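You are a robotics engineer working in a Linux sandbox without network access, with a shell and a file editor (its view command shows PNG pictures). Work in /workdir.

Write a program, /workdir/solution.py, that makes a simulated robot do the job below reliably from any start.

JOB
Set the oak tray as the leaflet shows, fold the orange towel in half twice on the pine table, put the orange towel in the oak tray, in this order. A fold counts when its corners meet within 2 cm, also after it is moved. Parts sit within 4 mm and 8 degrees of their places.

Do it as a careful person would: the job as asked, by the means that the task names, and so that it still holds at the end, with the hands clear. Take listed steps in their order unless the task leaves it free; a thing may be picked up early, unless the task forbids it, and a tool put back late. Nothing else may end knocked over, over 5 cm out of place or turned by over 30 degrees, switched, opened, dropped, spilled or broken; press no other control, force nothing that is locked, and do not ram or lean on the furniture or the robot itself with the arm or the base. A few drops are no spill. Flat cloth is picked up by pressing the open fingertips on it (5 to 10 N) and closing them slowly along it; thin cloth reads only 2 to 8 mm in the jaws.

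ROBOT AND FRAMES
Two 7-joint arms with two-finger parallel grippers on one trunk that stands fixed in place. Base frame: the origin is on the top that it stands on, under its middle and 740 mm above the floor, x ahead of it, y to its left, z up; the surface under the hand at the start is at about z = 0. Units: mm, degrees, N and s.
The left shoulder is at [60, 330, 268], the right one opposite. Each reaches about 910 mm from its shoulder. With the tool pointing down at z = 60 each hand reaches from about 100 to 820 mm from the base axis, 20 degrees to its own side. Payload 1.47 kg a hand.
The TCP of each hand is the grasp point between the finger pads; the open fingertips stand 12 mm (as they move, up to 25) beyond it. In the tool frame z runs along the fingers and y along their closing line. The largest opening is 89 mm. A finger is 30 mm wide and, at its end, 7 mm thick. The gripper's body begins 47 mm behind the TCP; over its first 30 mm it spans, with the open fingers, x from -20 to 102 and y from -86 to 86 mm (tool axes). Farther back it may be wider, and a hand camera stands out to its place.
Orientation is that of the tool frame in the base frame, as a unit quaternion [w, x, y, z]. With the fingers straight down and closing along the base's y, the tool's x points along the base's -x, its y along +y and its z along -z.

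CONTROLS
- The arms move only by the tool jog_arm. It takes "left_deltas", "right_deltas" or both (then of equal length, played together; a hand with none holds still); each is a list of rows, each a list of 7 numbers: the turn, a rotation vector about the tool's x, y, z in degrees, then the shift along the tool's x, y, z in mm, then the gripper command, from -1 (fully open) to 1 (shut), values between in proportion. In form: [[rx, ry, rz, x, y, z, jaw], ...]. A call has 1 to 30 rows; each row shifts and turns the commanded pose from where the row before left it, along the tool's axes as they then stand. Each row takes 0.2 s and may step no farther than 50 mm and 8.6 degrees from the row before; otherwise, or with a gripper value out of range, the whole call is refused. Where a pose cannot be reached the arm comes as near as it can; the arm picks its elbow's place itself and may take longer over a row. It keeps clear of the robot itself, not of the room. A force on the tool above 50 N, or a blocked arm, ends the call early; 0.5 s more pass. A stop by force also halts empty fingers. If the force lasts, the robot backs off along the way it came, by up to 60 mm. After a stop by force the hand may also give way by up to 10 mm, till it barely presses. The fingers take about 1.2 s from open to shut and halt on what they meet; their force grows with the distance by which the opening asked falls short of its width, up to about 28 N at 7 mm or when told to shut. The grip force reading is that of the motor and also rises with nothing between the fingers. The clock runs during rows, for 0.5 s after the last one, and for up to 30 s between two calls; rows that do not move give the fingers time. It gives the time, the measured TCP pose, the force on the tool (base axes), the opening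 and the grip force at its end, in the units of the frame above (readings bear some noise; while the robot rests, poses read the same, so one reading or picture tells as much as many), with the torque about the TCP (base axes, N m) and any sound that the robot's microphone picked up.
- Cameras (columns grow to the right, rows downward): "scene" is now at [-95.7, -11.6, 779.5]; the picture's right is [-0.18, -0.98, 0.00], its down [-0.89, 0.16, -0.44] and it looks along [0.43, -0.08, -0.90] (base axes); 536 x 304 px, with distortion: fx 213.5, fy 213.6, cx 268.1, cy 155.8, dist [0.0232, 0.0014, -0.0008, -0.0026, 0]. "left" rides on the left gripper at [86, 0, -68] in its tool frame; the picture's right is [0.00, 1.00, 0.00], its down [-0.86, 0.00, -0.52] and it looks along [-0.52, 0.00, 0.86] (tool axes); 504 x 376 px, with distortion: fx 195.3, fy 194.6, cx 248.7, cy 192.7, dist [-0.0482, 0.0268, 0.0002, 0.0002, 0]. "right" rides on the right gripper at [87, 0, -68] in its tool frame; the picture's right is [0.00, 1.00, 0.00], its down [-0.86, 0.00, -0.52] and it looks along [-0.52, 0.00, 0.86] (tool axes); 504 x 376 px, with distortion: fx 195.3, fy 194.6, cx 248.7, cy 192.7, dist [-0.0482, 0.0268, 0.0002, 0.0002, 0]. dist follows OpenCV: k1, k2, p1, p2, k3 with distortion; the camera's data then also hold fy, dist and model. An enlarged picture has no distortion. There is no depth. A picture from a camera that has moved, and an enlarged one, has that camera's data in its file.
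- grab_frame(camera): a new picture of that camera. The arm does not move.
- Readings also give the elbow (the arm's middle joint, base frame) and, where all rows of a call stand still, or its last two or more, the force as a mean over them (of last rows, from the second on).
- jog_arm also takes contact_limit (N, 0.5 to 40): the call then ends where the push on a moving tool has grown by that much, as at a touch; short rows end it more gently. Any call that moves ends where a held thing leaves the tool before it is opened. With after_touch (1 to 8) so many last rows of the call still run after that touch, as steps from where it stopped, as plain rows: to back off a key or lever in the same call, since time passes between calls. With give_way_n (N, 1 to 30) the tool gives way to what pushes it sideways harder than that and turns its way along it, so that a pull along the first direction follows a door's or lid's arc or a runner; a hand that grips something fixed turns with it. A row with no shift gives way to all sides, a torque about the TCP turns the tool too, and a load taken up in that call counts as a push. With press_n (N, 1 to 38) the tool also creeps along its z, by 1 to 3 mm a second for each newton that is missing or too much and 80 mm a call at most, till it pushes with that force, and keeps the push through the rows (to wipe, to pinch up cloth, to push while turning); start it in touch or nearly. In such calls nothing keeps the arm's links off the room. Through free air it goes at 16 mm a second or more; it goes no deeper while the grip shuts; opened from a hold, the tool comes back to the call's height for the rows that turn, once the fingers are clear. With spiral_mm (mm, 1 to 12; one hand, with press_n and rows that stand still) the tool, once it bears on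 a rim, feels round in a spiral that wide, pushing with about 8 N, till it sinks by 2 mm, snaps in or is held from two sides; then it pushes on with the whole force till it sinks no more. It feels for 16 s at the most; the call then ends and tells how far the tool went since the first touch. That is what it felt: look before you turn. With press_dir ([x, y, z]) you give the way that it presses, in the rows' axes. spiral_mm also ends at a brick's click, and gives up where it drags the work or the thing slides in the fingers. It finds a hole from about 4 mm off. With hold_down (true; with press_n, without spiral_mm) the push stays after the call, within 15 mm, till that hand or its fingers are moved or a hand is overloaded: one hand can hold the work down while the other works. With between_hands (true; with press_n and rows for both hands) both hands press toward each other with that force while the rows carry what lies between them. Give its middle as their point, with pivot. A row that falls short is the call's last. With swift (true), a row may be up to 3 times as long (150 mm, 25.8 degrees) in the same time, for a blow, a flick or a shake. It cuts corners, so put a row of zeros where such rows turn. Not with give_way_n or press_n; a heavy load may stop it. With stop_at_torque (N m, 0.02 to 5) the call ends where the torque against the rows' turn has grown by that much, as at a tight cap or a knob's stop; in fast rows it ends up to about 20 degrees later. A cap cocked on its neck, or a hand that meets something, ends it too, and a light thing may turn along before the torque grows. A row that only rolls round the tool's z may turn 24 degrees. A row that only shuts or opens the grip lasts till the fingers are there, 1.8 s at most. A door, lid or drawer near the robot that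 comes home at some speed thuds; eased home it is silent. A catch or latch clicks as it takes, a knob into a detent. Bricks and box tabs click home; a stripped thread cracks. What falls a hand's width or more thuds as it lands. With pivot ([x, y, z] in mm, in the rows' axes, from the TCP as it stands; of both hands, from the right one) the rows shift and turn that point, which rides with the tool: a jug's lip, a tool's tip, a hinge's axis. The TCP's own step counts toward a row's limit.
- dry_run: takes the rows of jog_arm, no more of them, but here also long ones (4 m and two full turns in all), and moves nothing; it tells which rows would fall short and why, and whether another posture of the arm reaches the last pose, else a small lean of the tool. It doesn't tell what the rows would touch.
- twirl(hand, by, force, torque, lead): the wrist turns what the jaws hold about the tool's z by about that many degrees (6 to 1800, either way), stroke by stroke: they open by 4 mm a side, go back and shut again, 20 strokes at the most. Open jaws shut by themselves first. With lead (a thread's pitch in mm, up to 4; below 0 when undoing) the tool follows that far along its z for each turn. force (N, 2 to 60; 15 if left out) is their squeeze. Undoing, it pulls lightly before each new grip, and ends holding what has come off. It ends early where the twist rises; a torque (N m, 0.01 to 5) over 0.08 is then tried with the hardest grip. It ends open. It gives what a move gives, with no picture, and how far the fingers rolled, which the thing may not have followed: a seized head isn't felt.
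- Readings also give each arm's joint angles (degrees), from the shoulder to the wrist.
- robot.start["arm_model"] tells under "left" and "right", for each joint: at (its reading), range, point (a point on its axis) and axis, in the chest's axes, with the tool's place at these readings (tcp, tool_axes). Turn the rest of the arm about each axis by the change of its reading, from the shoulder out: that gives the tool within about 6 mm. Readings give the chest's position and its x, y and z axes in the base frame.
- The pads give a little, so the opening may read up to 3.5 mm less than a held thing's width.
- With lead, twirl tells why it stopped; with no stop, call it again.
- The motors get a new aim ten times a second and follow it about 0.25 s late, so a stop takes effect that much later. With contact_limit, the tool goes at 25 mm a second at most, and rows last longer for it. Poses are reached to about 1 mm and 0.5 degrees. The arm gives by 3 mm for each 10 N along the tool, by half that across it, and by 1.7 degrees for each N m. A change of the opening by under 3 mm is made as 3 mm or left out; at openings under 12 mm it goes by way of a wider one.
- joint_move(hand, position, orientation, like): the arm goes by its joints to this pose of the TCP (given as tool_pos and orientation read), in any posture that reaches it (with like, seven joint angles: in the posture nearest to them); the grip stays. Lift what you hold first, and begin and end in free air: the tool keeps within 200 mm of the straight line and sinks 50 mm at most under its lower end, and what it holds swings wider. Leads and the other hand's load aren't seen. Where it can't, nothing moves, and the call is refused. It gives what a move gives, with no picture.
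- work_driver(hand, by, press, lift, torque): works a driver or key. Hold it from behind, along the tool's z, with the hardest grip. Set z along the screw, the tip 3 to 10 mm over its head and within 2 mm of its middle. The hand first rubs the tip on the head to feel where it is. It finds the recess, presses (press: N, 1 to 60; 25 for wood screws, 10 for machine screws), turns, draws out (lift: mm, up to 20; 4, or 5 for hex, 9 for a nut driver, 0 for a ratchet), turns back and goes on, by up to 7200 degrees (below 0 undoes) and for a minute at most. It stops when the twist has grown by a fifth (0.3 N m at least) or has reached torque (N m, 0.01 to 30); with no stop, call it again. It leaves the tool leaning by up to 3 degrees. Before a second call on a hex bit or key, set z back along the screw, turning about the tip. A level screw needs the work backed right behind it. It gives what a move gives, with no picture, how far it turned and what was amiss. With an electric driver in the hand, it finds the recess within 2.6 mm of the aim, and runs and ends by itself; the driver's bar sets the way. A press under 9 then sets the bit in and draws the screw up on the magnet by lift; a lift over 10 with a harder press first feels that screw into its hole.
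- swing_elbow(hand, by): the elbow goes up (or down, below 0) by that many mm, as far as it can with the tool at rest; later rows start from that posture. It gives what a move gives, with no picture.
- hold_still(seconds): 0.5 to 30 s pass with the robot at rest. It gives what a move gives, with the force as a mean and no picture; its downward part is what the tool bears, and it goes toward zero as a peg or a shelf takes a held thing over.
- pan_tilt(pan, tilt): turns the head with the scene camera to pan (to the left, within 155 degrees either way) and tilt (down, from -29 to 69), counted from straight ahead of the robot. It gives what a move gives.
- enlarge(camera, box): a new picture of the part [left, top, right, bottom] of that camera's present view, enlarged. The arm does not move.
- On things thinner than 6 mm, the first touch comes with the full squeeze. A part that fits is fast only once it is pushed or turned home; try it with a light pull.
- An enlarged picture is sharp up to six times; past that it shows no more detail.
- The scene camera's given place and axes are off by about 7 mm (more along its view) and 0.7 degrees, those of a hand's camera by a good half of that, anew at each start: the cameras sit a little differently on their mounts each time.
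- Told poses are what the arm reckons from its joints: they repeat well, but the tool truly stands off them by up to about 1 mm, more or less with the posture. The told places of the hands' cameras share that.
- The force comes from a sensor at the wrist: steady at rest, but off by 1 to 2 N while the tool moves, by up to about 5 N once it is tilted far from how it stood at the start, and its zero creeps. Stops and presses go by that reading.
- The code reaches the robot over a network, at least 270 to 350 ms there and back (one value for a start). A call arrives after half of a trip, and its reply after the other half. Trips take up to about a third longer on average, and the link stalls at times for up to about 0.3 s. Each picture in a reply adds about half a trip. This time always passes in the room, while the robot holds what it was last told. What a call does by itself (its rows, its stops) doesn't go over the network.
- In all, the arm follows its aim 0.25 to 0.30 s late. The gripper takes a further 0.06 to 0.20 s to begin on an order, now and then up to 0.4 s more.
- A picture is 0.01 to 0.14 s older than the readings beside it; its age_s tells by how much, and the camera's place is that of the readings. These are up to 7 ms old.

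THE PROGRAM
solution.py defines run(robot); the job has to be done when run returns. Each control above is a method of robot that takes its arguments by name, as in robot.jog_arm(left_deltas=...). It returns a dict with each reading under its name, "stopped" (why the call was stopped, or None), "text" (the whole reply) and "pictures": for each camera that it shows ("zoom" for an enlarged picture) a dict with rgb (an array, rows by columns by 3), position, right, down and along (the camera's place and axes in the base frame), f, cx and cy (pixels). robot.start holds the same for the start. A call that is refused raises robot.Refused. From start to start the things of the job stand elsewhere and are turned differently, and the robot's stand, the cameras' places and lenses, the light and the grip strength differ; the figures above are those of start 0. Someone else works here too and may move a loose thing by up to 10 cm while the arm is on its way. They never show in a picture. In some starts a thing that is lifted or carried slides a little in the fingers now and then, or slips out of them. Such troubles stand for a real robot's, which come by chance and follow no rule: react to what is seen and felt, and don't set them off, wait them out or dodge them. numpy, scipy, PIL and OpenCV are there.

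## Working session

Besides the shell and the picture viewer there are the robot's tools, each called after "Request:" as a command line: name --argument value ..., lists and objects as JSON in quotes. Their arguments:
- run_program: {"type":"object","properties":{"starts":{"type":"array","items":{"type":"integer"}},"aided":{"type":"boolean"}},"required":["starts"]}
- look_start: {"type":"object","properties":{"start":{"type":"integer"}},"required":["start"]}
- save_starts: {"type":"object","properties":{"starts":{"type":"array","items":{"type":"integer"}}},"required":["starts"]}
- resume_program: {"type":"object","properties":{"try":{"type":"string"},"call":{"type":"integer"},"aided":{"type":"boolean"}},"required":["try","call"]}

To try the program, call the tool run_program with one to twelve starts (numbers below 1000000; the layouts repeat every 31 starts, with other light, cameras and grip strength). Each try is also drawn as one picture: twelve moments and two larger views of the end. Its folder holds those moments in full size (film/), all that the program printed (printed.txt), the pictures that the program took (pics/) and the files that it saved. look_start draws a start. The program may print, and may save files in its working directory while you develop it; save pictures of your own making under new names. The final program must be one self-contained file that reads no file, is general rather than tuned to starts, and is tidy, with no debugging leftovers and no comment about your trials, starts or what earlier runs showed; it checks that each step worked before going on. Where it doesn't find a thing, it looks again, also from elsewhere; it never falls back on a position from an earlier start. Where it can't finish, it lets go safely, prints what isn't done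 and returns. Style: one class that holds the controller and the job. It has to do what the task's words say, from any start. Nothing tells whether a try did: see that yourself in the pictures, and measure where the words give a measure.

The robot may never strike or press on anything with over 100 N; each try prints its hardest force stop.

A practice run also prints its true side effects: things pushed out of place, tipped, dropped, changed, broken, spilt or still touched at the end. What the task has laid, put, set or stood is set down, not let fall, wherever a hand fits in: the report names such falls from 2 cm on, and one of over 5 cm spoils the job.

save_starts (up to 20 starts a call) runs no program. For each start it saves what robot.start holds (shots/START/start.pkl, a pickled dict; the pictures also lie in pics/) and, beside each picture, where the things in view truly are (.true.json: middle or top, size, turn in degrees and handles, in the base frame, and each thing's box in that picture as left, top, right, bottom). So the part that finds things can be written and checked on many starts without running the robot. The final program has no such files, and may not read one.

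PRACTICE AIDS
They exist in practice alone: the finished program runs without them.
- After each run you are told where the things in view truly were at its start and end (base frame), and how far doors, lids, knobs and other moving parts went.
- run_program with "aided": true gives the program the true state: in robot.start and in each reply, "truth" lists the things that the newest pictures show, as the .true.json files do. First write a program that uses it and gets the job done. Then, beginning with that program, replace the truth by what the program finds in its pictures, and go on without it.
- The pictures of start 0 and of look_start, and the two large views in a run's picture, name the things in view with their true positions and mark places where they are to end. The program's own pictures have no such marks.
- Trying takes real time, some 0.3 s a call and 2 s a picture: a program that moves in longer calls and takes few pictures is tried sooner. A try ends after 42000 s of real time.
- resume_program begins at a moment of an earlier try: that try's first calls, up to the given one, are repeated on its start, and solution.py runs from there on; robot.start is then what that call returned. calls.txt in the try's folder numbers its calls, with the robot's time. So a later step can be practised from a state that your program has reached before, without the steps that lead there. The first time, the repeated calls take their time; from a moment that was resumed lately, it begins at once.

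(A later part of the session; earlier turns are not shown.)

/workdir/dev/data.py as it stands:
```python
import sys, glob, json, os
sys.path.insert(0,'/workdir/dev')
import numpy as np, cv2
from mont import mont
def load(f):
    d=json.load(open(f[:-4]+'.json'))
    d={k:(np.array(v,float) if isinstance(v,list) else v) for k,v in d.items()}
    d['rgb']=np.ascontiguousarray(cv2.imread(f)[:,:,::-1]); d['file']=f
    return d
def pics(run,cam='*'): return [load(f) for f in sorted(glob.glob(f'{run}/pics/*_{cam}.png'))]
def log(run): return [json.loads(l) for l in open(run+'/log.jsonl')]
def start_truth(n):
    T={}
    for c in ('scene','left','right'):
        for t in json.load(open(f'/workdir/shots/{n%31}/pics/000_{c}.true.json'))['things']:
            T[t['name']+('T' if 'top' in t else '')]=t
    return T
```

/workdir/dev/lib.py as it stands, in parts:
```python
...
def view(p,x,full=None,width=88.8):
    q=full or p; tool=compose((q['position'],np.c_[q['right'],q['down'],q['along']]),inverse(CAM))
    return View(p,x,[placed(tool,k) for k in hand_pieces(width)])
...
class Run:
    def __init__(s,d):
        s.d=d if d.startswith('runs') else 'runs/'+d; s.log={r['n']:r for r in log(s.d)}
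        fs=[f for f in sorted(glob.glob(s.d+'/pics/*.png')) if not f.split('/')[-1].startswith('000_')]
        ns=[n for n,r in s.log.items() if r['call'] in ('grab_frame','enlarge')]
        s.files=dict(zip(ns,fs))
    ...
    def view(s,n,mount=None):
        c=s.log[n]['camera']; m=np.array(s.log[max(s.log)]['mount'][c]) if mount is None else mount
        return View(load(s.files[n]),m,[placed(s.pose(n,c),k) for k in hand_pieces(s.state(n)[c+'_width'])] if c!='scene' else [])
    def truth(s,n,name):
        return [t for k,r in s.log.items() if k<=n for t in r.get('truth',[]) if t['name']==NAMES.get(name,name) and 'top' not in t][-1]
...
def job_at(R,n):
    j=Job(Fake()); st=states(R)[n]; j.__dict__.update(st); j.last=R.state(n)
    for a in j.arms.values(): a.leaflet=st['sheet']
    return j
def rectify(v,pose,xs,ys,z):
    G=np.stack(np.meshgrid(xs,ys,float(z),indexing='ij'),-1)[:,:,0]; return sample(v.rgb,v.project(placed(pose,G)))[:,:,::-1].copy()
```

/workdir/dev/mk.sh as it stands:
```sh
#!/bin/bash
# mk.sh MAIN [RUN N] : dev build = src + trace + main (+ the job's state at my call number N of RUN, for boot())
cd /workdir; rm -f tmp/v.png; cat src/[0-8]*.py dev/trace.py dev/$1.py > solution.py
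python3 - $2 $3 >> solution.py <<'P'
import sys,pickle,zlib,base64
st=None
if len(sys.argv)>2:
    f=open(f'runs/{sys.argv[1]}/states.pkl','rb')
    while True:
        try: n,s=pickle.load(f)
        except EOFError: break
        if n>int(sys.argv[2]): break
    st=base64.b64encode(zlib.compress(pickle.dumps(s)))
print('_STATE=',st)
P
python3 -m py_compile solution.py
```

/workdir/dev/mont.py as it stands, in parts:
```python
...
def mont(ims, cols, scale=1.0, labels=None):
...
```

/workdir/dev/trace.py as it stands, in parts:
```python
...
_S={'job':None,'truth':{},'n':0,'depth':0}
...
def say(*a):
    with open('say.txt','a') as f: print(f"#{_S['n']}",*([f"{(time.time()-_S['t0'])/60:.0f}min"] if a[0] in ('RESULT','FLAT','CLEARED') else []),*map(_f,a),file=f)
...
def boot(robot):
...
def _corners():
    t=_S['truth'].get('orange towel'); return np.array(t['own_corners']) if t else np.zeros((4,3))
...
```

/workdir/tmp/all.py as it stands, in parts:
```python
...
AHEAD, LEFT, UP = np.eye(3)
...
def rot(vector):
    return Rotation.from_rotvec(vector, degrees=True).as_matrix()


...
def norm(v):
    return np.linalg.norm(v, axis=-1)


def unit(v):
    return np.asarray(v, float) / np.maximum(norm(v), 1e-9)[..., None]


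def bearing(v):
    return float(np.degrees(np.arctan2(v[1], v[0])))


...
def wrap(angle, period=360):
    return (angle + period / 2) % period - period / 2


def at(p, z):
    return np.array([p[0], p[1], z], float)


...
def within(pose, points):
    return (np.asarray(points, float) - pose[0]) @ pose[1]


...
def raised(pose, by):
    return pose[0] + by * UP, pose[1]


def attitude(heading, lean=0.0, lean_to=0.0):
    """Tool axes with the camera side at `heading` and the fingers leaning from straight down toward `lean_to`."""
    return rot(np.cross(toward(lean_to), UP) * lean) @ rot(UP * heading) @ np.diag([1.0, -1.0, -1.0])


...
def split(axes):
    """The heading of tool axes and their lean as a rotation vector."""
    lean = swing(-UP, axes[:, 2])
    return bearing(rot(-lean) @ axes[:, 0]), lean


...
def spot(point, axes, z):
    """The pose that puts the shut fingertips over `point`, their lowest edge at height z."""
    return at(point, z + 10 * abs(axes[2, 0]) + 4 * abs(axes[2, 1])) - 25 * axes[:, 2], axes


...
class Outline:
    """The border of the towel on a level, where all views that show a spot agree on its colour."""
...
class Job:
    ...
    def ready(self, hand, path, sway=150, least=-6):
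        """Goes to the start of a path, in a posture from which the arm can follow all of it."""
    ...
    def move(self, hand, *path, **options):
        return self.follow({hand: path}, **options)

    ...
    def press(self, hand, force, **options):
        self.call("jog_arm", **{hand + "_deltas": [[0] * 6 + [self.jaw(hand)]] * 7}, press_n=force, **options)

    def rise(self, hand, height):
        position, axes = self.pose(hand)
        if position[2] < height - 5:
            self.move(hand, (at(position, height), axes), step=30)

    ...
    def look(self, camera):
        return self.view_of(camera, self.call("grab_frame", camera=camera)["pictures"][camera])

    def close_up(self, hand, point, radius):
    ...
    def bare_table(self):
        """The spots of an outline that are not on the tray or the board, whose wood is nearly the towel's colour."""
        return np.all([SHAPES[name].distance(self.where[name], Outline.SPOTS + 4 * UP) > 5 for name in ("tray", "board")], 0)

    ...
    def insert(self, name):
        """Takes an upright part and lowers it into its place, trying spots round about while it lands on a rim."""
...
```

View /workdir/runs/088_start340/film.png

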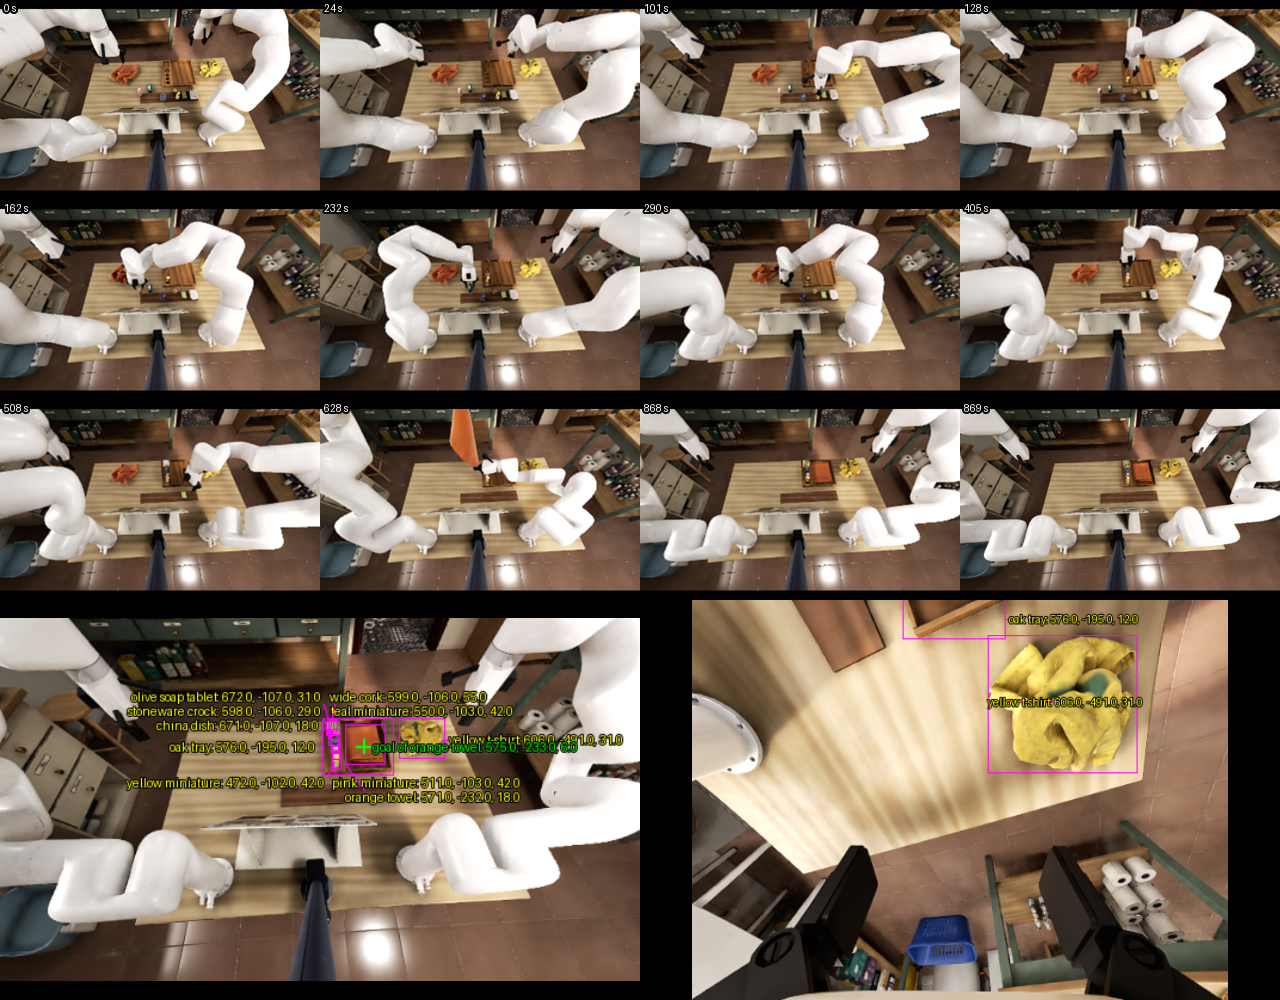

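```bash
cd /workdir; grep -v "touch\|tail\|refine\|vote" runs/088_start313/say.txt | awk '{n=substr($1,2)+0} n>=477 && n<=1140' | grep "TOWEL\|SETB\|TEXT" | sed 's/TOWEL //; s/\.00//g' | cut -c1-170 | awk 'NR<=60'
```

```text
#477  [[692,-346,26],[686,-352,9],[684,-355,16],[699,-358,18]] .28 top 35 d [19,7,15,16,15,16]
#492  [[528,70,35],[534,78,7],[538,72,15],[542,74,20]] .16 top 61 d [29,10,6,20,22,15]
#496  [[528,70,35],[534,78,7],[538,72,15],[542,74,20]] .16 top 61 d [29,10,6,20,22,15]
#545 SETBACK the hands do not hold opposite corners
#556  [[506,144,38],[598,71,3],[457,-40,11],[512,124,30]] .34 top 41 d [122,179,174,22,192,104]
#574 caught 439 [[535,9,153],[488,63,366],[543,37,599],[643,-20,280]] .12 top 611 d [224,240,339,169,446,195]
#587  [[695,-54,34],[623,146,8],[706,401,15],[513,100,6]] .50 top 74 d [214,268,357,240,455,119]
#589 SETBACK the towel's next corner does not lie on top
#596  [[727,-68,16],[624,145,8],[706,401,15],[513,100,6]] .54 top 30 d [236,268,357,272,469,119]
#621 caught 467 [[590,9,350],[532,-31,135],[535,97,248],[543,33,605]] .15 top 610 d [226,170,362,260,145,474]
#635  [[501,257,3],[690,-54,43],[523,84,3],[735,400,9]] .56 top 67 d [366,220,380,274,174,457]
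#652  [[441,330,3],[419,-57,3],[688,-75,6],[713,322,8]] .99 top 11 d [387,269,397,272,474,479]
#670  [[764,420,-2],[758,25,0],[760,24,10],[767,419,10]] .50 top 35 d [395,10,395,12,396,394]
#670 SETBACK the corners of the first fold do not meet
#677  [[764,420,-2],[758,25,0],[760,24,10],[767,419,10]] .50 top 35 d [395,10,395,12,396,394]
#681  [[764,420,-2],[758,25,0],[760,24,10],[767,419,10]] .50 top 35 d [395,10,395,12,396,394]
#702 SETBACK the hands do not hold opposite corners
#714  [[528,10,3],[486,332,3],[429,312,3],[435,-64,4]] .58 top 35 d [324,60,376,118,317,399]
#739 caught 476 [[564,-10,345],[518,-7,124],[626,51,234],[549,31,591]] .15 top 602 d [225,164,365,249,141,469]
#753  [[502,271,3],[700,-45,34],[592,59,3],[749,396,4]] .61 top 78 d [374,153,371,276,230,444]
#770  [[443,342,3],[431,-47,3],[648,-85,7],[717,307,6]] .96 top 36 d [389,220,398,276,473,455]
#776 SETBACK the jaws did not get the towel
#786  [[443,342,3],[431,-47,3],[648,-85,7],[717,307,6]] .96 top 36 d [389,220,398,276,473,455]
#805 caught 456 [[544,45,601],[459,19,237],[534,-30,138],[499,43,357]] .11 top 601 d [374,133,233,248,469,128]
#818  [[718,416,26],[505,94,16],[692,-57,35],[539,231,3]] .55 top 71 d [386,241,327,258,473,141]
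#820 SETBACK the towel's next corner does not lie on top
#827  [[718,417,26],[503,96,15],[718,-67,7],[539,232,3]] .62 top 26 d [386,269,348,258,484,141]
#859 caught 489 [[507,70,222],[542,44,593],[586,57,335],[553,-9,116]] .15 top 593 d [373,262,231,139,138,480]
#872  [[529,106,5],[765,376,-44],[548,254,3],[694,-46,42]] .54 top 71 d [361,253,335,227,149,436]
#874 SETBACK the towel's next corner does not lie on top
#881  [[529,106,5],[765,376,-44],[548,254,3],[739,-70,13]] .59 top 31 d [361,253,376,274,149,450]
#905 caught 439 [[543,32,595],[455,37,239],[607,-22,165],[471,-27,350]] .12 top 599 d [366,179,229,262,438,129]
#918  [[729,373,6],[531,56,7],[696,-50,37],[512,209,3]] .54 top 80 d [373,198,319,272,425,154]
#935  [[715,270,3],[653,-109,3],[385,-63,9],[440,289,3]] .94 top 32 d [384,271,356,275,468,451]
#953  [[763,422,5],[757,30,3],[754,26,-5],[764,419,0]] .51 top 22 d [392,9,393,5,396,389]
#953 SETBACK the corners of the first fold do not meet
#960  [[763,422,5],[757,30,3],[754,26,-5],[764,419,0]] .51 top 22 d [392,9,393,5,396,389]
#964  [[763,422,5],[757,30,3],[754,26,-5],[764,419,0]] .51 top 22 d [392,9,393,5,396,389]
#989 SETBACK the hands do not hold opposite corners
#1001  [[455,-53,39],[488,278,3],[520,277,4],[472,-41,21]] .30 top 48 d [334,32,322,27,338,319]
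#1007 SETBACK the jaws did not get the towel
#1017  [[455,-53,39],[488,278,3],[520,277,4],[472,-41,21]] .30 top 48 d [334,32,322,27,338,319]
#1023 SETBACK the jaws did not get the towel
#1030  [[446,-68,21],[488,264,3],[521,262,3],[457,-66,15]] .30 top 44 d [335,33,334,12,338,331]
#1065 caught 398 [[606,-14,569],[532,-2,213],[534,7,196],[598,51,486]] .09 top 618 d [363,19,300,105,380,285]
#1082  [[743,295,2],[688,-46,54],[695,-52,35],[715,252,3]] .29 top 64 d [349,21,306,51,351,303]
#1084 SETBACK the towel's next corner does not lie on top
#1091  [[742,295,2],[666,-53,8],[711,-64,9],[715,252,3]] .32 top 37 d [356,46,316,50,360,308]
#1095  [[742,295,2],[666,-53,8],[711,-64,9],[715,252,3]] .32 top 37 d [356,46,316,50,360,308]
#1097 TEXT jog_arm [left hand out of reach, approached as far as the arm can: row 7 (row 7: joint 1 at its end (1 is at the shoulder); short by 7.0 mm]
#1097 SETBACK a pose is out of reach
#1099 TEXT jog_arm [left hand out of reach, approached as far as the arm can: row 3 (row 3: joint 1 at its end (1 is at the shoulder); short by 35.0 m]
#1099 SETBACK a pose is out of reach
#1104  [[742,295,2],[666,-53,8],[711,-64,9],[715,252,3]] .32 top 37 d [356,46,316,50,360,308]
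#1108  [[742,295,2],[666,-53,8],[711,-64,9],[715,252,3]] .32 top 37 d [356,46,316,50,360,308]
#1115 TEXT jog_arm [left hand out of reach, approached as far as the arm can: row 5 (row 5: joint 1 at its end (1 is at the shoulder); short by 37.0 m]
#1115 SETBACK a pose is out of reach
#1116 TEXT jog_arm [left hand out of reach, approached as far as the arm can: row 1 (row 1: joint 1 at its end (1 is at the shoulder); short by 24.0 m]
#1116 SETBACK a pose is out of reach
#1117 TEXT jog_arm [left hand out of reach, approached as far as the arm can: row 1 (row 1: joint 1 at its end (1 is at the shoulder); short by 24.0 m]
```

```bash
cd /workdir; cat dev/mont.py; ls runs/088_start313/c*.jpg | tr '\n' ' ' | sed 's/runs\/088_start313\///g'
```

```text
import sys, cv2, numpy as np
def mont(ims, cols, scale=1.0, labels=None):
    ims=[cv2.imread(i) if isinstance(i,str) else i for i in ims]
    ims=[cv2.cvtColor(i,cv2.COLOR_GRAY2BGR) if i.ndim==2 else i for i in ims]
    ims=[cv2.resize(i,None,fx=scale,fy=scale,interpolation=cv2.INTER_AREA if scale<1 else cv2.INTER_CUBIC) for i in ims]
    h=max(i.shape[0] for i in ims); w=max(i.shape[1] for i in ims)
    rows=(len(ims)+cols-1)//cols
    out=np.zeros((rows*h,cols*w,3),np.uint8)
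    for k,i in enumerate(ims):
        y,x=k//cols*h,k%cols*w
        out[y:y+i.shape[0],x:x+i.shape[1]]=i
        if labels: 
            cv2.putText(out,str(labels[k]),(x+3,y+13),0,.42,(0,0,0),3); cv2.putText(out,str(labels[k]),(x+3,y+13),0,.42,(0,255,0),1)
    return out
if __name__=='__main__':
    fs=sys.argv[3:]
    cv2.imwrite('/workdir/tmp/v.png',mont(fs,int(sys.argv[1]),float(sys.argv[2]),[f.split('start')[-1].replace('/pics','').replace('.png','') for f in fs]))
c029.jpg c1001.jpg c1017.jpg c1030.jpg c1082.jpg c1091.jpg c1095.jpg c1104.jpg c1108.jpg c1125.jpg c1129.jpg c1135.jpg c1139.jpg c1175.jpg c1273.jpg c1282.jpg c1313.jpg c315.jpg c348.jpg c367.jpg c399.jpg c416.jpg c432.jpg c456.jpg c473.jpg c477.jpg c492.jpg c496.jpg c556.jpg c587.jpg c596.jpg c635.jpg c652.jpg c670.jpg c677.jpg c681.jpg c714.jpg c753.jpg c770.jpg c786.jpg c818.jpg c827.jpg c872.jpg c881.jpg c918.jpg c935.jpg c953.jpg c960.jpg c964.jpg 
```

```bash
cd /workdir; D=runs/088_start313; python3 dev/mont.py 3 0.75 $D/c432.jpg $D/c670.jpg $D/c953.jpg $D/c473.jpg $D/c770.jpg $D/c1001.jpg; grep "^#432 outl\|^#670 outl\|^#953 outl" $D/say.txt | cut -c1-200; python3 - <<'P'
import json
for l in open('/workdir/runs/088_start313/log.jsonl'):
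    d=json.loads(l)
    if (1084<=d['n']<=1101 or 1109<=d['n']<=1121) and 'left_tool_pos' in d: print(d['n'],d['call'][:5],[int(x) for x in d['left_tool_pos']],[int(x) for x in d['left_joint angles']],end='; ')
P
awk '{n=substr($1,2)+0} n>=1084 && n<=1131' $D/say.txt | grep TIGHT
```

```text
#432 outline 547 [409,141] .78 [695,226] 88 tips [[90,0,[4.4,3.4]],[90,1,[5.8,-1.7]],[92,1,[89,-99]],[101,0,[87,83]]]
#670 outline 577 [482,160] .64 [703,259] 85 tips [[35,0,[71,-26.6]],[41,0,[51,7.7]],[92,2,[1.8,-.66]],[94,1,[99,-94]]]
#953 outline 563 [453,175] .75 [711,251] 90 tips [[36,0,[43,-34]],[47,0,[44,3.0]],[66,3,[9.2,21.4]],[89,2,[91,-92]]]
1084 jog_a [536, 244, 229] [126, -6, -114, 113, -6, 64, 88]; 1085 jog_a [536, 245, 229] [126, -6, -114, 113, -6, 64, 88]; 1086 jog_a [536, 245, 229] [126, -6, -114, 113, -6, 64, 88]; 1087 jog_a [536, 244, 229] [126, -6, -114, 113, -6, 64, 88]; 1088 jog_a [575, 178, 300] [144, -22, -115, 89, -19, 80, 100]; 1090 jog_a [565, 120, 300] [144, -44, -91, 85, -44, 92, -39]; 1092 jog_a [620, 116, 300] [158, -49, -100, 67, -48, 97, -43]; 1094 jog_a [629, 174, 300] [157, -33, -123, 72, -27, 87, 101]; 1096 joint [630, 175, 301] [150, -56, -87, 69, -59, 103, 115]; 1097 jog_a [670, -36, 120] [175, -81, -93, 50, -59, 81, 115]; 1098 jog_a [669, -36, 120] [175, -81, -93, 50, -60, 81, 116]; 1099 jog_a [661, -36, 177] [175, -76, -92, 49, -57, 85, 117]; 1100 joint [575, 178, 300] [137, -55, -79, 86, -55, 100, 120]; 1101 jog_a [575, 179, 299] [137, -55, -80, 86, -55, 100, 121]; 1109 jog_a [636, -27, 116] [175, -69, -102, 79, -91, 85, 97]; 1110 jog_a [636, -27, 31] [175, -76, -106, 80, -97, 79, 100]; 1111 jog_a [640, -26, 29] [175, -76, -107, 80, -97, 79, 100]; 1112 jog_a [640, -26, 29] [175, -76, -107, 80, -97, 79, 100]; 1113 jog_a [639, -26, 29] [175, -76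, -107, 80, -97, 79, 100]; 1114 jog_a [636, -28, 47] [175, -74, -105, 81, -96, 80, 100]; 1115 jog_a [636, -27, 201] [175, -70, -88, 75, -96, 98, 92]; 1116 jog_a [638, -25, 208] [175, -70, -88, 74, -95, 98, 92]; 1117 jog_a [638, -24, 215] [175, -69, -87, 73, -95, 98, 92]; 1118 jog_a [638, -23, 221] [175, -69, -87, 73, -94, 99, 91]; 1119 jog_a [638, -23, 220] [175, -69, -87, 73, -95, 98, 91]; 1120 jog_a [627, -21, 253] [175, -64, -88, 72, -90, 99, 91]; 1121 joint [575, 178, 301] [137, -55, -79, 86, -55, 100, 120]; #1095 TIGHT left -2.0 ([671,-41,117] y71 t156)
#1108 TIGHT left -.64 ([637,-27.5,117] y24 t156)
#1115 TIGHT left -1.6 ([637,-27.1,232] y24 t156)
#1116 TIGHT left -2.0 ([638,-25.9,238] y24 t156)
#1117 TIGHT left -2.0 ([638,-24.6,245] y25 t156)
#1129 TIGHT left -7.4 ([606,-88,117] y17 t156)
```

View /workdir/tmp/v.png

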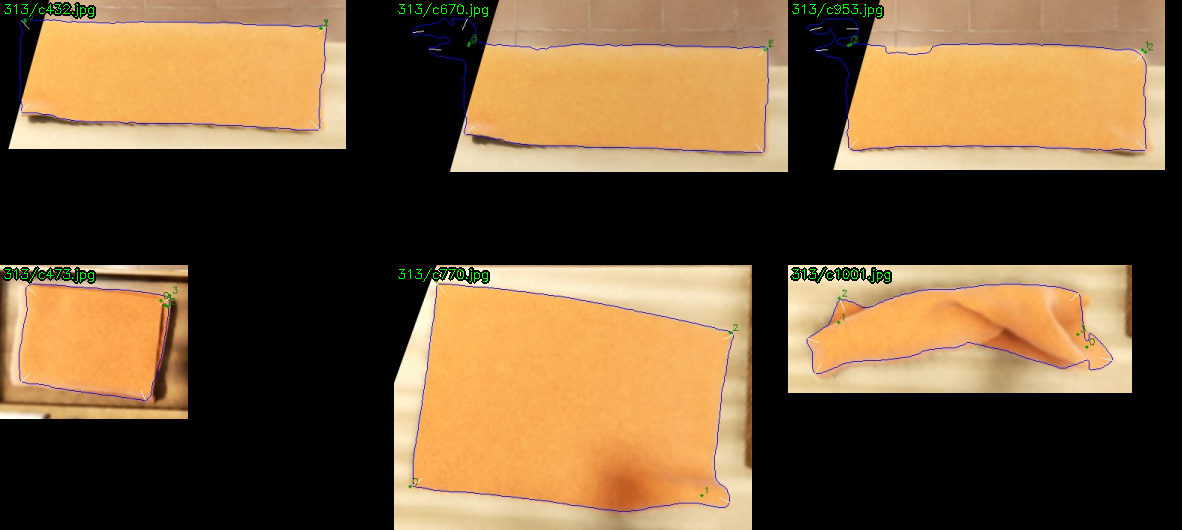

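```bash
cd /workdir; sed -n '408,412p' runs/088_start340/calls.txt | cut -c1-100; cat > dev/m_x.py <<'P'
def rep(j,tag):
    j.look('right'); k=_corners(); k=k[np.argsort(k[:,2])]; say('RESULT',tag,(k-k[0])[1:].round().astype(int),'2D',max(norm((a-b)[:2]) for a in k for b in k),'3D',max(norm(a-b) for a in k for b in k),'top',_S['truth']['orange towel']['top_z']); return k
@guarded
def run(robot):
    j=boot(robot); k=rep(j,'start'); mid=np.array(_S['truth']['orange towel']['centre']); u=unit(at(mid-k[3],0))
    hd=wrap(bearing(-u)); j.ready('right',[spot(k[3]-10*u,attitude(hd,25,hd+180),45)]); j.close_up('right',k[3]+20*u,55)
    for d,f in ((12,8),(40,15),(90,15)):
        p=spot(k[3]+d*u,attitude(0),45); j.opening['right']=8; j.rise('right',100); j.ready('right',[raised(p,40),p]); j.move('right',p); j.move('right',raised(p,-30),contact_limit=3,step=3); j.press('right',f); rep(j,'pressing'); j.rise('right',130); rep(j,'pat%d'%d)
P
dev/mk.sh m_x 088_start340 410
```

```text
408 848.6 s grab_frame
409 854.0 s jog_arm
410 854.4 s grab_frame
411 855.9 s jog_arm
412 856.3 s enlarge
```

Request:
resume_program --try "088_start340" --call 410 --aided true

```text
start 340: the program ran to its end; ended at 910 s after 30 calls; force stops 0; side effects: none; picture: runs/089_start340/film.png
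truly, at the start (base frame, mm): oak tray middle [576.0, -195.0, 12.0], turned 89.0 degrees; teal miniature middle [432.0, 42.0, 14.0], turned -92.0 degrees; pink miniature middle [379.0, 117.0, 44.0], turned 69.0 degrees; yellow miniature middle [330.0, -163.0, 44.0], turned -138.0 degrees; stoneware crock middle [329.0, -53.0, 31.0], turned -134.0 degrees; wide cork middle [386.0, -148.0, 19.0], turned 93.0 degrees; china dish middle [345.0, -287.0, 20.0], turned 90.0 degrees; olive soap tablet middle [345.0, -214.0, 19.0], turned 90.0 degrees; orange towel middle [592.0, 258.0, 19.0], its own corners [[573.0, 326.0, 3.0], [477.0, 225.0, 15.0], [677.0, 197.0, 3.0], [650.0, 312.0, 9.0]], 33% lying open; pine table top [340.0, -60.0, 0.0], turned -90.0 degrees; oak tray top [575.0, -233.0, 6.0], turned 89.0 degrees; yellow t-shirt middle [606.0, -491.0, 31.0], its own corners (two of the hem, then the upper outer ends) [[574.0, -503.0, 9.0], [600.0, -510.0, 1.0], [664.0, -578.0, 1.0], [579.0, -392.0, 2.0]], the middle of its top edge [650.0, -475.0, 2.0], 22% lying open; oak tray leaflet middle [169.0, 53.0, 133.0], turned 88.0 degrees; toiletries board middle [345.0, -100.0, 4.0], turned 90.0 degrees
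truly, at the end (base frame, mm): oak tray middle [576.0, -195.0, 12.0], turned 89.0 degrees; teal miniature middle [550.0, -103.0, 42.0], turned 117.0 degrees; pink miniature middle [511.0, -103.0, 42.0], turned 68.0 degrees; yellow miniature middle [472.0, -102.0, 42.0], turned -140.0 degrees; stoneware crock middle [598.0, -106.0, 29.0], turned -135.0 degrees; wide cork middle [599.0, -106.0, 55.0], turned 92.0 degrees; china dish middle [671.0, -107.0, 18.0], turned 89.0 degrees; olive soap tablet middle [672.0, -107.0, 31.0], turned 88.0 degrees; orange towel middle [572.0, -232.0, 17.0], its own corners [[474.0, -291.0, 14.0], [471.0, -299.0, 19.0], [482.0, -294.0, 29.0], [477.0, -291.0, 9.0]], 27% lying open; pine table top [340.0, -60.0, 0.0], turned -90.0 degrees; oak tray top [575.0, -233.0, 6.0], turned 89.0 degrees; yellow t-shirt middle [606.0, -491.0, 31.0], its own corners (two of the hem, then the upper outer ends) [[574.0, -503.0, 9.0], [600.0, -510.0, 1.0], [664.0, -578.0, 1.0], [579.0, -392.0, 2.0]], the middle of its top edge [650.0, -475.0, 2.0], 22% lying open; toiletries board middle [345.0, -100.0, 4.0], turned 90.0 degrees
```

```bash
cd /workdir; D=runs/$(ls runs | tail -1); echo $D; cut -c1-200 $D/say.txt; ls $D/pics
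```

```text
runs/089_start340
#4 0min RESULT start [[-3,1,5],[-6,-8,10],[6,-2,20]] 2D 13.4 3D 21.0 top 35
#12 touch r [492.6, -286.2, 45.4] [-.80,-.90,3.0]
#13 touch r [492.6, -285.6, 42.7] [-1.5,-1.3,7.1]
#14 1min RESULT pressing [[-4,1,3],[5,-1,9],[-6,-7,11]] 2D 12.5 3D 14.4 top 34
#16 1min RESULT pat12 [[-4,1,5],[-7,-8,10],[5,-2,20]] 2D 13.4 3D 20.7 top 34
#19 touch r [515.4, -270.3, 47.2] [-.20,-.60,2.6]
#20 touch r [516.1, -270.3, 42.6] [-4.5,-1.1,14.8]
#21 1min RESULT pressing [[-3,1,6],[-6,-8,12],[9,0,21]] 2D 17.0 3D 22.8 top 34
#23 2min RESULT pat40 [[-4,1,5],[-7,-8,10],[5,-2,20]] 2D 13.4 3D 20.7 top 35
#26 touch r [556.9, -241.5, 47.5] [-.40,-1.0,1.8]
#27 touch r [557.0, -241.1, 42.2] [-3.4,-1.8,14.5]
#28 2min RESULT pressing [[-4,1,5],[-7,-8,10],[5,-2,20]] 2D 13.4 3D 20.7 top 34
#30 2min RESULT pat90 [[-3,0,5],[-6,-8,10],[5,-3,20]] 2D 12.1 3D 20.8 top 34
458_right.json
458_right.png
459_left.json
459_left.png
460_right.json
460_right.png
461_scene.json
461_scene.png
462_right.json
462_right.png
466_zoom.json
466_zoom.png
472_right.json
472_right.png
474_right.json
474_right.png
479_right.json
479_right.png
481_right.json
481_right.png
487_right.json
487_right.png
489_right.json
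489_right.png
```

View /workdir/runs/089_start340/pics/466_zoom.png

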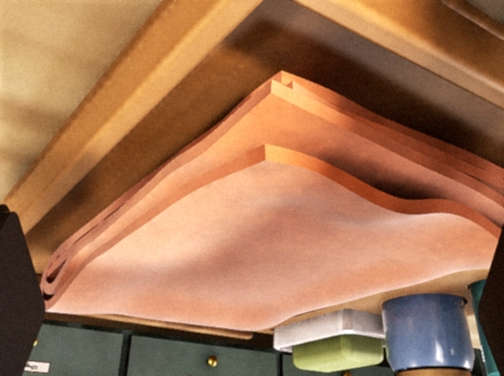

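```bash
cd /workdir; cat > tmp/a7.py <<'P'
import json,glob,numpy as np,sys
for d in sorted(sum([glob.glob('runs/'+r+'_start*') for r in sys.argv[1:]],[])):
    last=None; out=[]
    for l in open(d+'/log.jsonl'):
        r=json.loads(l)
        for t in r.get('truth',[]):
            if t['name']=='orange towel':
                k=np.array(t['own_corners']); o=t['lies_open']; D=np.linalg.norm(k[:,None]-k,axis=-1)
                kind='F%+d'%np.sign(np.cross(k[1]-k[0],k[2]-k[1])[2]) if o>.96 else 'S' if .45<o<.55 and D[1,2]<25 and D[0,3]<25 and D[0,1]>380 else ('P' if k[0,1]>-30 and k[0,0]>735 else 'T') if D.max()<40 and o>.24 else None
                if kind and kind!=last: out.append(kind+':'+','.join(str(int(z)) for z in k[:,2])); last=kind
    print(d[5:],*out)
P
python3 tmp/a7.py 081 088
```

```text
081_start101 S:8,10,3,3 P:2,12,23,-4 T:46,58,49,38
081_start105 F-1:6,3,13,3 S:12,9,3,5 P:11,1,-4,19 T:58,47,37,57 F+1:3,3,3,5 S:3,3,9,12 P:20,-1,5,14 T:50,34,44,47 P:51,39,46,51 T:59,50,57,59 F+1:3,3,3,3 S:7,3,8,13
081_start110 F+1:3,3,3,4 S:8,3,9,15 P:21,-2,4,14 T:51,46,53,56 F-1:27,3,3,7 S:3,3,8,13
081_start115 F+1:3,3,10,3 S:3,3,9,10 P:20,-4,4,12 T:54,46,54,59 F+1:3,4,6,8 S:8,10,3,3 P:-3,12,23,-11 T:49,57,50,42
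081_start116 F+1:3,4,10,4 S:8,14,3,3 P:-1,14,22,-6 T:54,53,50,46 F+1:3,3,11,3 S:8,9,3,3 P:-3,12,23,-7 T:48,59,50,34
081_start120 F-1:6,3,18,3
081_start123
081_start153 F+1:3,3,9,3 S:3,3,17,9 F-1:3,3,3,4
081_start93 S:6,3,13,12 P:20,3,8,13 T:50,31,37,56 F-1:6,13,3,3 S:12,20,5,5
081_start94 F+1:3,3,11,5 S:8,11,3,3 P:-1,14,24,-5 T:47,52,47,36 F-1:10,3,3,3 S:16,7,3,5 P:15,3,-1,23 T:36,38,28,34 S:3,3,9,13 P:2,19,12,7
081_start96 F+1:3,3,10,3 S:8,11,3,3 P:-2,13,24,-6 T:50,54,46,37 F-1:5,4,3,3 S:3,3,8,8 P:-11,22,15,-3 T:9,31,25,14
081_start98 F+1:3,5,3,17 S:8,13,6,3 P:1,15,21,-5 T:59,50,47,52 F-1:13,3,3,3 S:3,3,8,7 P:-10,18,16,-5 T:37,52,61,40 F-1:4,3,3,4
088_start310 F+1:3,4,10,5 S:-3,2,15,7 P:20,3,8,13 T:51,36,43,56
088_start311 F+1:3,3,11,5 S:0,4,-9,-5 P:4,12,23,-2 T:49,54,48,40
088_start312 F+1:3,4,21,21 S:2,6,-8,-3 P:-1,3,15,-6 T:51,63,59,42
088_start313 F+1:3,19,10,5 S:-2,1,16,8 P:20,3,10,12 T:55,39,48,60 F+1:10,53,6,8 S:-1,0,11,11 F+1:16,8,6,6 S:6,3,-4,0
088_start314 F-1:6,3,10,3 S:7,2,-2,0 P:4,4,0,16 T:47,42,34,53
088_start317
088_start318 F-1:27,3,3,10 S:-8,-2,4,12 P:-9,18,12,7 T:33,50,62,44
088_start322
088_start323 F+1:3,3,10,15 S:2,-1,-8,-4 P:2,12,21,-3 T:45,61,51,35
088_start335 F+1:3,3,3,4 S:3,4,-1,-3 P:1,5,14,-5 T:45,59,52,38
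088_start337 F+1:3,4,10,4 S:0,1,-9,-5 P:-1,9,18,-7 T:43,59,53,37
088_start340 F+1:3,4,10,41 S:2,7,-8,-3 P:3,7,22,-2 T:49,60,55,42
```

```bash
cd /workdir; cat > tmp/a8.py <<'P'
import sys,re; sys.path.insert(0,'dev')
from lib import *
E=[]
for d in sorted(glob.glob('runs/08[18]_start*')):
    R=Run(d)
    for l in open(d+'/say.txt'):
        if 'RESULT fold1' in l or 'first fold do' in l:
            n=int(l.split()[0][1:]); j=job_at(R,n); k=np.array(R.truth(n,'orange towel')['own_corners']); k=k[np.argsort(k[:,1])]
            ns=[m for m in R.files if m<=n][-2:]
            if any(R.log[m]['camera']!='left' for m in ns): continue
            vs=[R.view(m) for m in ns]; ok=j.bare_table()&(Outline.SPOTS[...,0]<j.edge-3); row=[]
            for V in (vs,):
                o=Outline(V,8,ok); p=o.points; m=p[(p[:,0]>j.edge-45)&(p[:,0]<j.edge-10)]; c=o.middle[1]
                lo,hi=np.median(m[m[:,1]<c,1]),np.median(m[m[:,1]>c,1]); row+=[lo-k[:2,1].mean(),hi-k[2:,1].mean()]
                near=[np.median(p[(abs(p[:,1]-c-s*140)<25)&(p[:,0]<680),0]) for s in (-1,1)]
            E.append(row+[row[0]+row[1],k[:2,0].mean()-near[0],k[2:,0].mean()-near[1],o.area/100]); print(d[5:8],d[14:],np.array(E[-1]),end=';')
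print(np.mean(E,0),np.std(E,0))
P
python3 tmp/a8.py
```

```text
081 101 [ -2.    0.   -2.  130.  129.2 424. ];081 105 [ -0.5   1.9   1.4 128.  134.  420.8];081 105 [ -2.8   0.1  -2.7 128.  131.9 429.5];081 110 [ -0.8   2.    1.2 135.  126.4 445.1];081 115 [ -1.    4.    3.  131.  132.  437.1];081 115 [ -1.    7.    6.  125.  132.2 429.4];081 116 [ -4.   -0.   -4.  129.  128.2 442.4];081 116 [ -2.    1.   -1.  119.6 122.6 401.5];081 93 [  0.    2.5   2.5 133.5 133.5 445.3];081 94 [ -1.8   2.5   0.7 125.4 129.  429.9];081 94 [ -1.5   2.7   1.2 133.  133.5 448.8];081 94 [ -1.    4.6   3.6 131.6 135.5 442.3];081 96 [ -1.    3.    2.  121.5 128.5 423.8];081 96 [  1.5   7.5   9.  123.5 116.  382.7];081 98 [ -6.9   0.   -6.9 135.  131.8 460.3];081 98 [ -0.6   2.    1.4 123.  130.5 405.3];088 310 [ -3.3   0.5  -2.8 132.5 131.5 428.3];088 311 [ -2.5   2.   -0.5 129.5 129.5 423.4];088 312 [ -2.5   1.5  -1.  132.8 128.8 424.9];Traceback (most recent call last):
  File "/workdir/tmp/a8.py", line 13, in <module>
    o=Outline(V,8,ok); p=o.points; m=p[(p[:,0]>j.edge-45)&(p[:,0]<j.edge-10)]; c=o.middle[1]
  File "/workdir/tmp/all.py", line 519, in __init__
    raise Setback("the towel is not to be seen")
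lib.Setback: the towel is not to be seen
```

```bash
cd /workdir; sed -i "s|fs=\[f for f in sorted(glob.glob(s.d+'/pics/\*.png'))|fs=[f for f in sorted(glob.glob(s.d+'/pics/*.png'),key=lambda f:int(f.split('/')[-1].split('_')[0]))|" dev/lib.py; sed -i "s/08\[18\]_start/088_start/" tmp/a8.py; python3 tmp/a8.py; cat > tmp/a9.py <<'P'
import sys,re; sys.path.insert(0,'dev')
from lib import *
from mont import mont
ims=[];L=[]
for d in sorted(glob.glob('runs/088_start*')):
    R=Run(d)
    for l in open(d+'/say.txt'):
        if 'RESULT end' in l:
            n=int(l.split()[0][1:]); t=R.truth(n,'orange towel'); k=np.array(t['own_corners']); k=k[np.argsort(k[:,2])]
            fr=(at(k.mean(0),0),rot(UP*(bearing(k.mean(0)-t['centre'])+56)))
            for m in [m for m in R.files if m<=n][-2:]:
                im=rectify(R.view(m),fr,np.arange(25,-70,-.6),np.arange(70,-25,-.6),k[3,2]); ims.append(im); L.append(d[14:])
                for p,c in zip(within(fr,k),'0123'): cv2.circle(im,(int((70-p[1])/.6),int((25-p[0])/.6)),1,(255,0,0) if c=='3' else (0,90,0),-1)
            break
cv2.imwrite('tmp/v.png',mont(ims,6,1,L))
P
python3 tmp/a9.py
```

```text
088 310 [ -3.3   0.5  -2.8 132.5 131.5 428.3];088 311 [ -2.5   2.   -0.5 129.5 129.5 423.4];088 312 [ -2.5   1.5  -1.  132.8 128.8 424.9];088 313 [ -4.5   6.9   2.4 132.5 132.1 441.1];088 313 [ -4.    5.3   1.3 137.  131.5 439.9];088 313 [ -1.4   3.4   2.1 130.9 135.5 440.6];088 314 [  0.8  -0.5   0.3 130.  131.  421.7];088 318 [ -2.5  -1.7  -4.2 132.5 136.1 427.7];088 323 [ -4.4   2.   -2.4 129.9 130.  433.1];088 335 [ -5.    2.   -3.  133.5 132.4 434.3];088 337 [  0.5   1.7   2.2 131.5 128.  420.2];088 340 [ -2.1   1.5  -0.6 131.2 127.4 410.7];[ -2.6   2.1  -0.5 132.  131.1 428.8] [1.8 2.2 2.2 1.9 2.6 8.9]
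```

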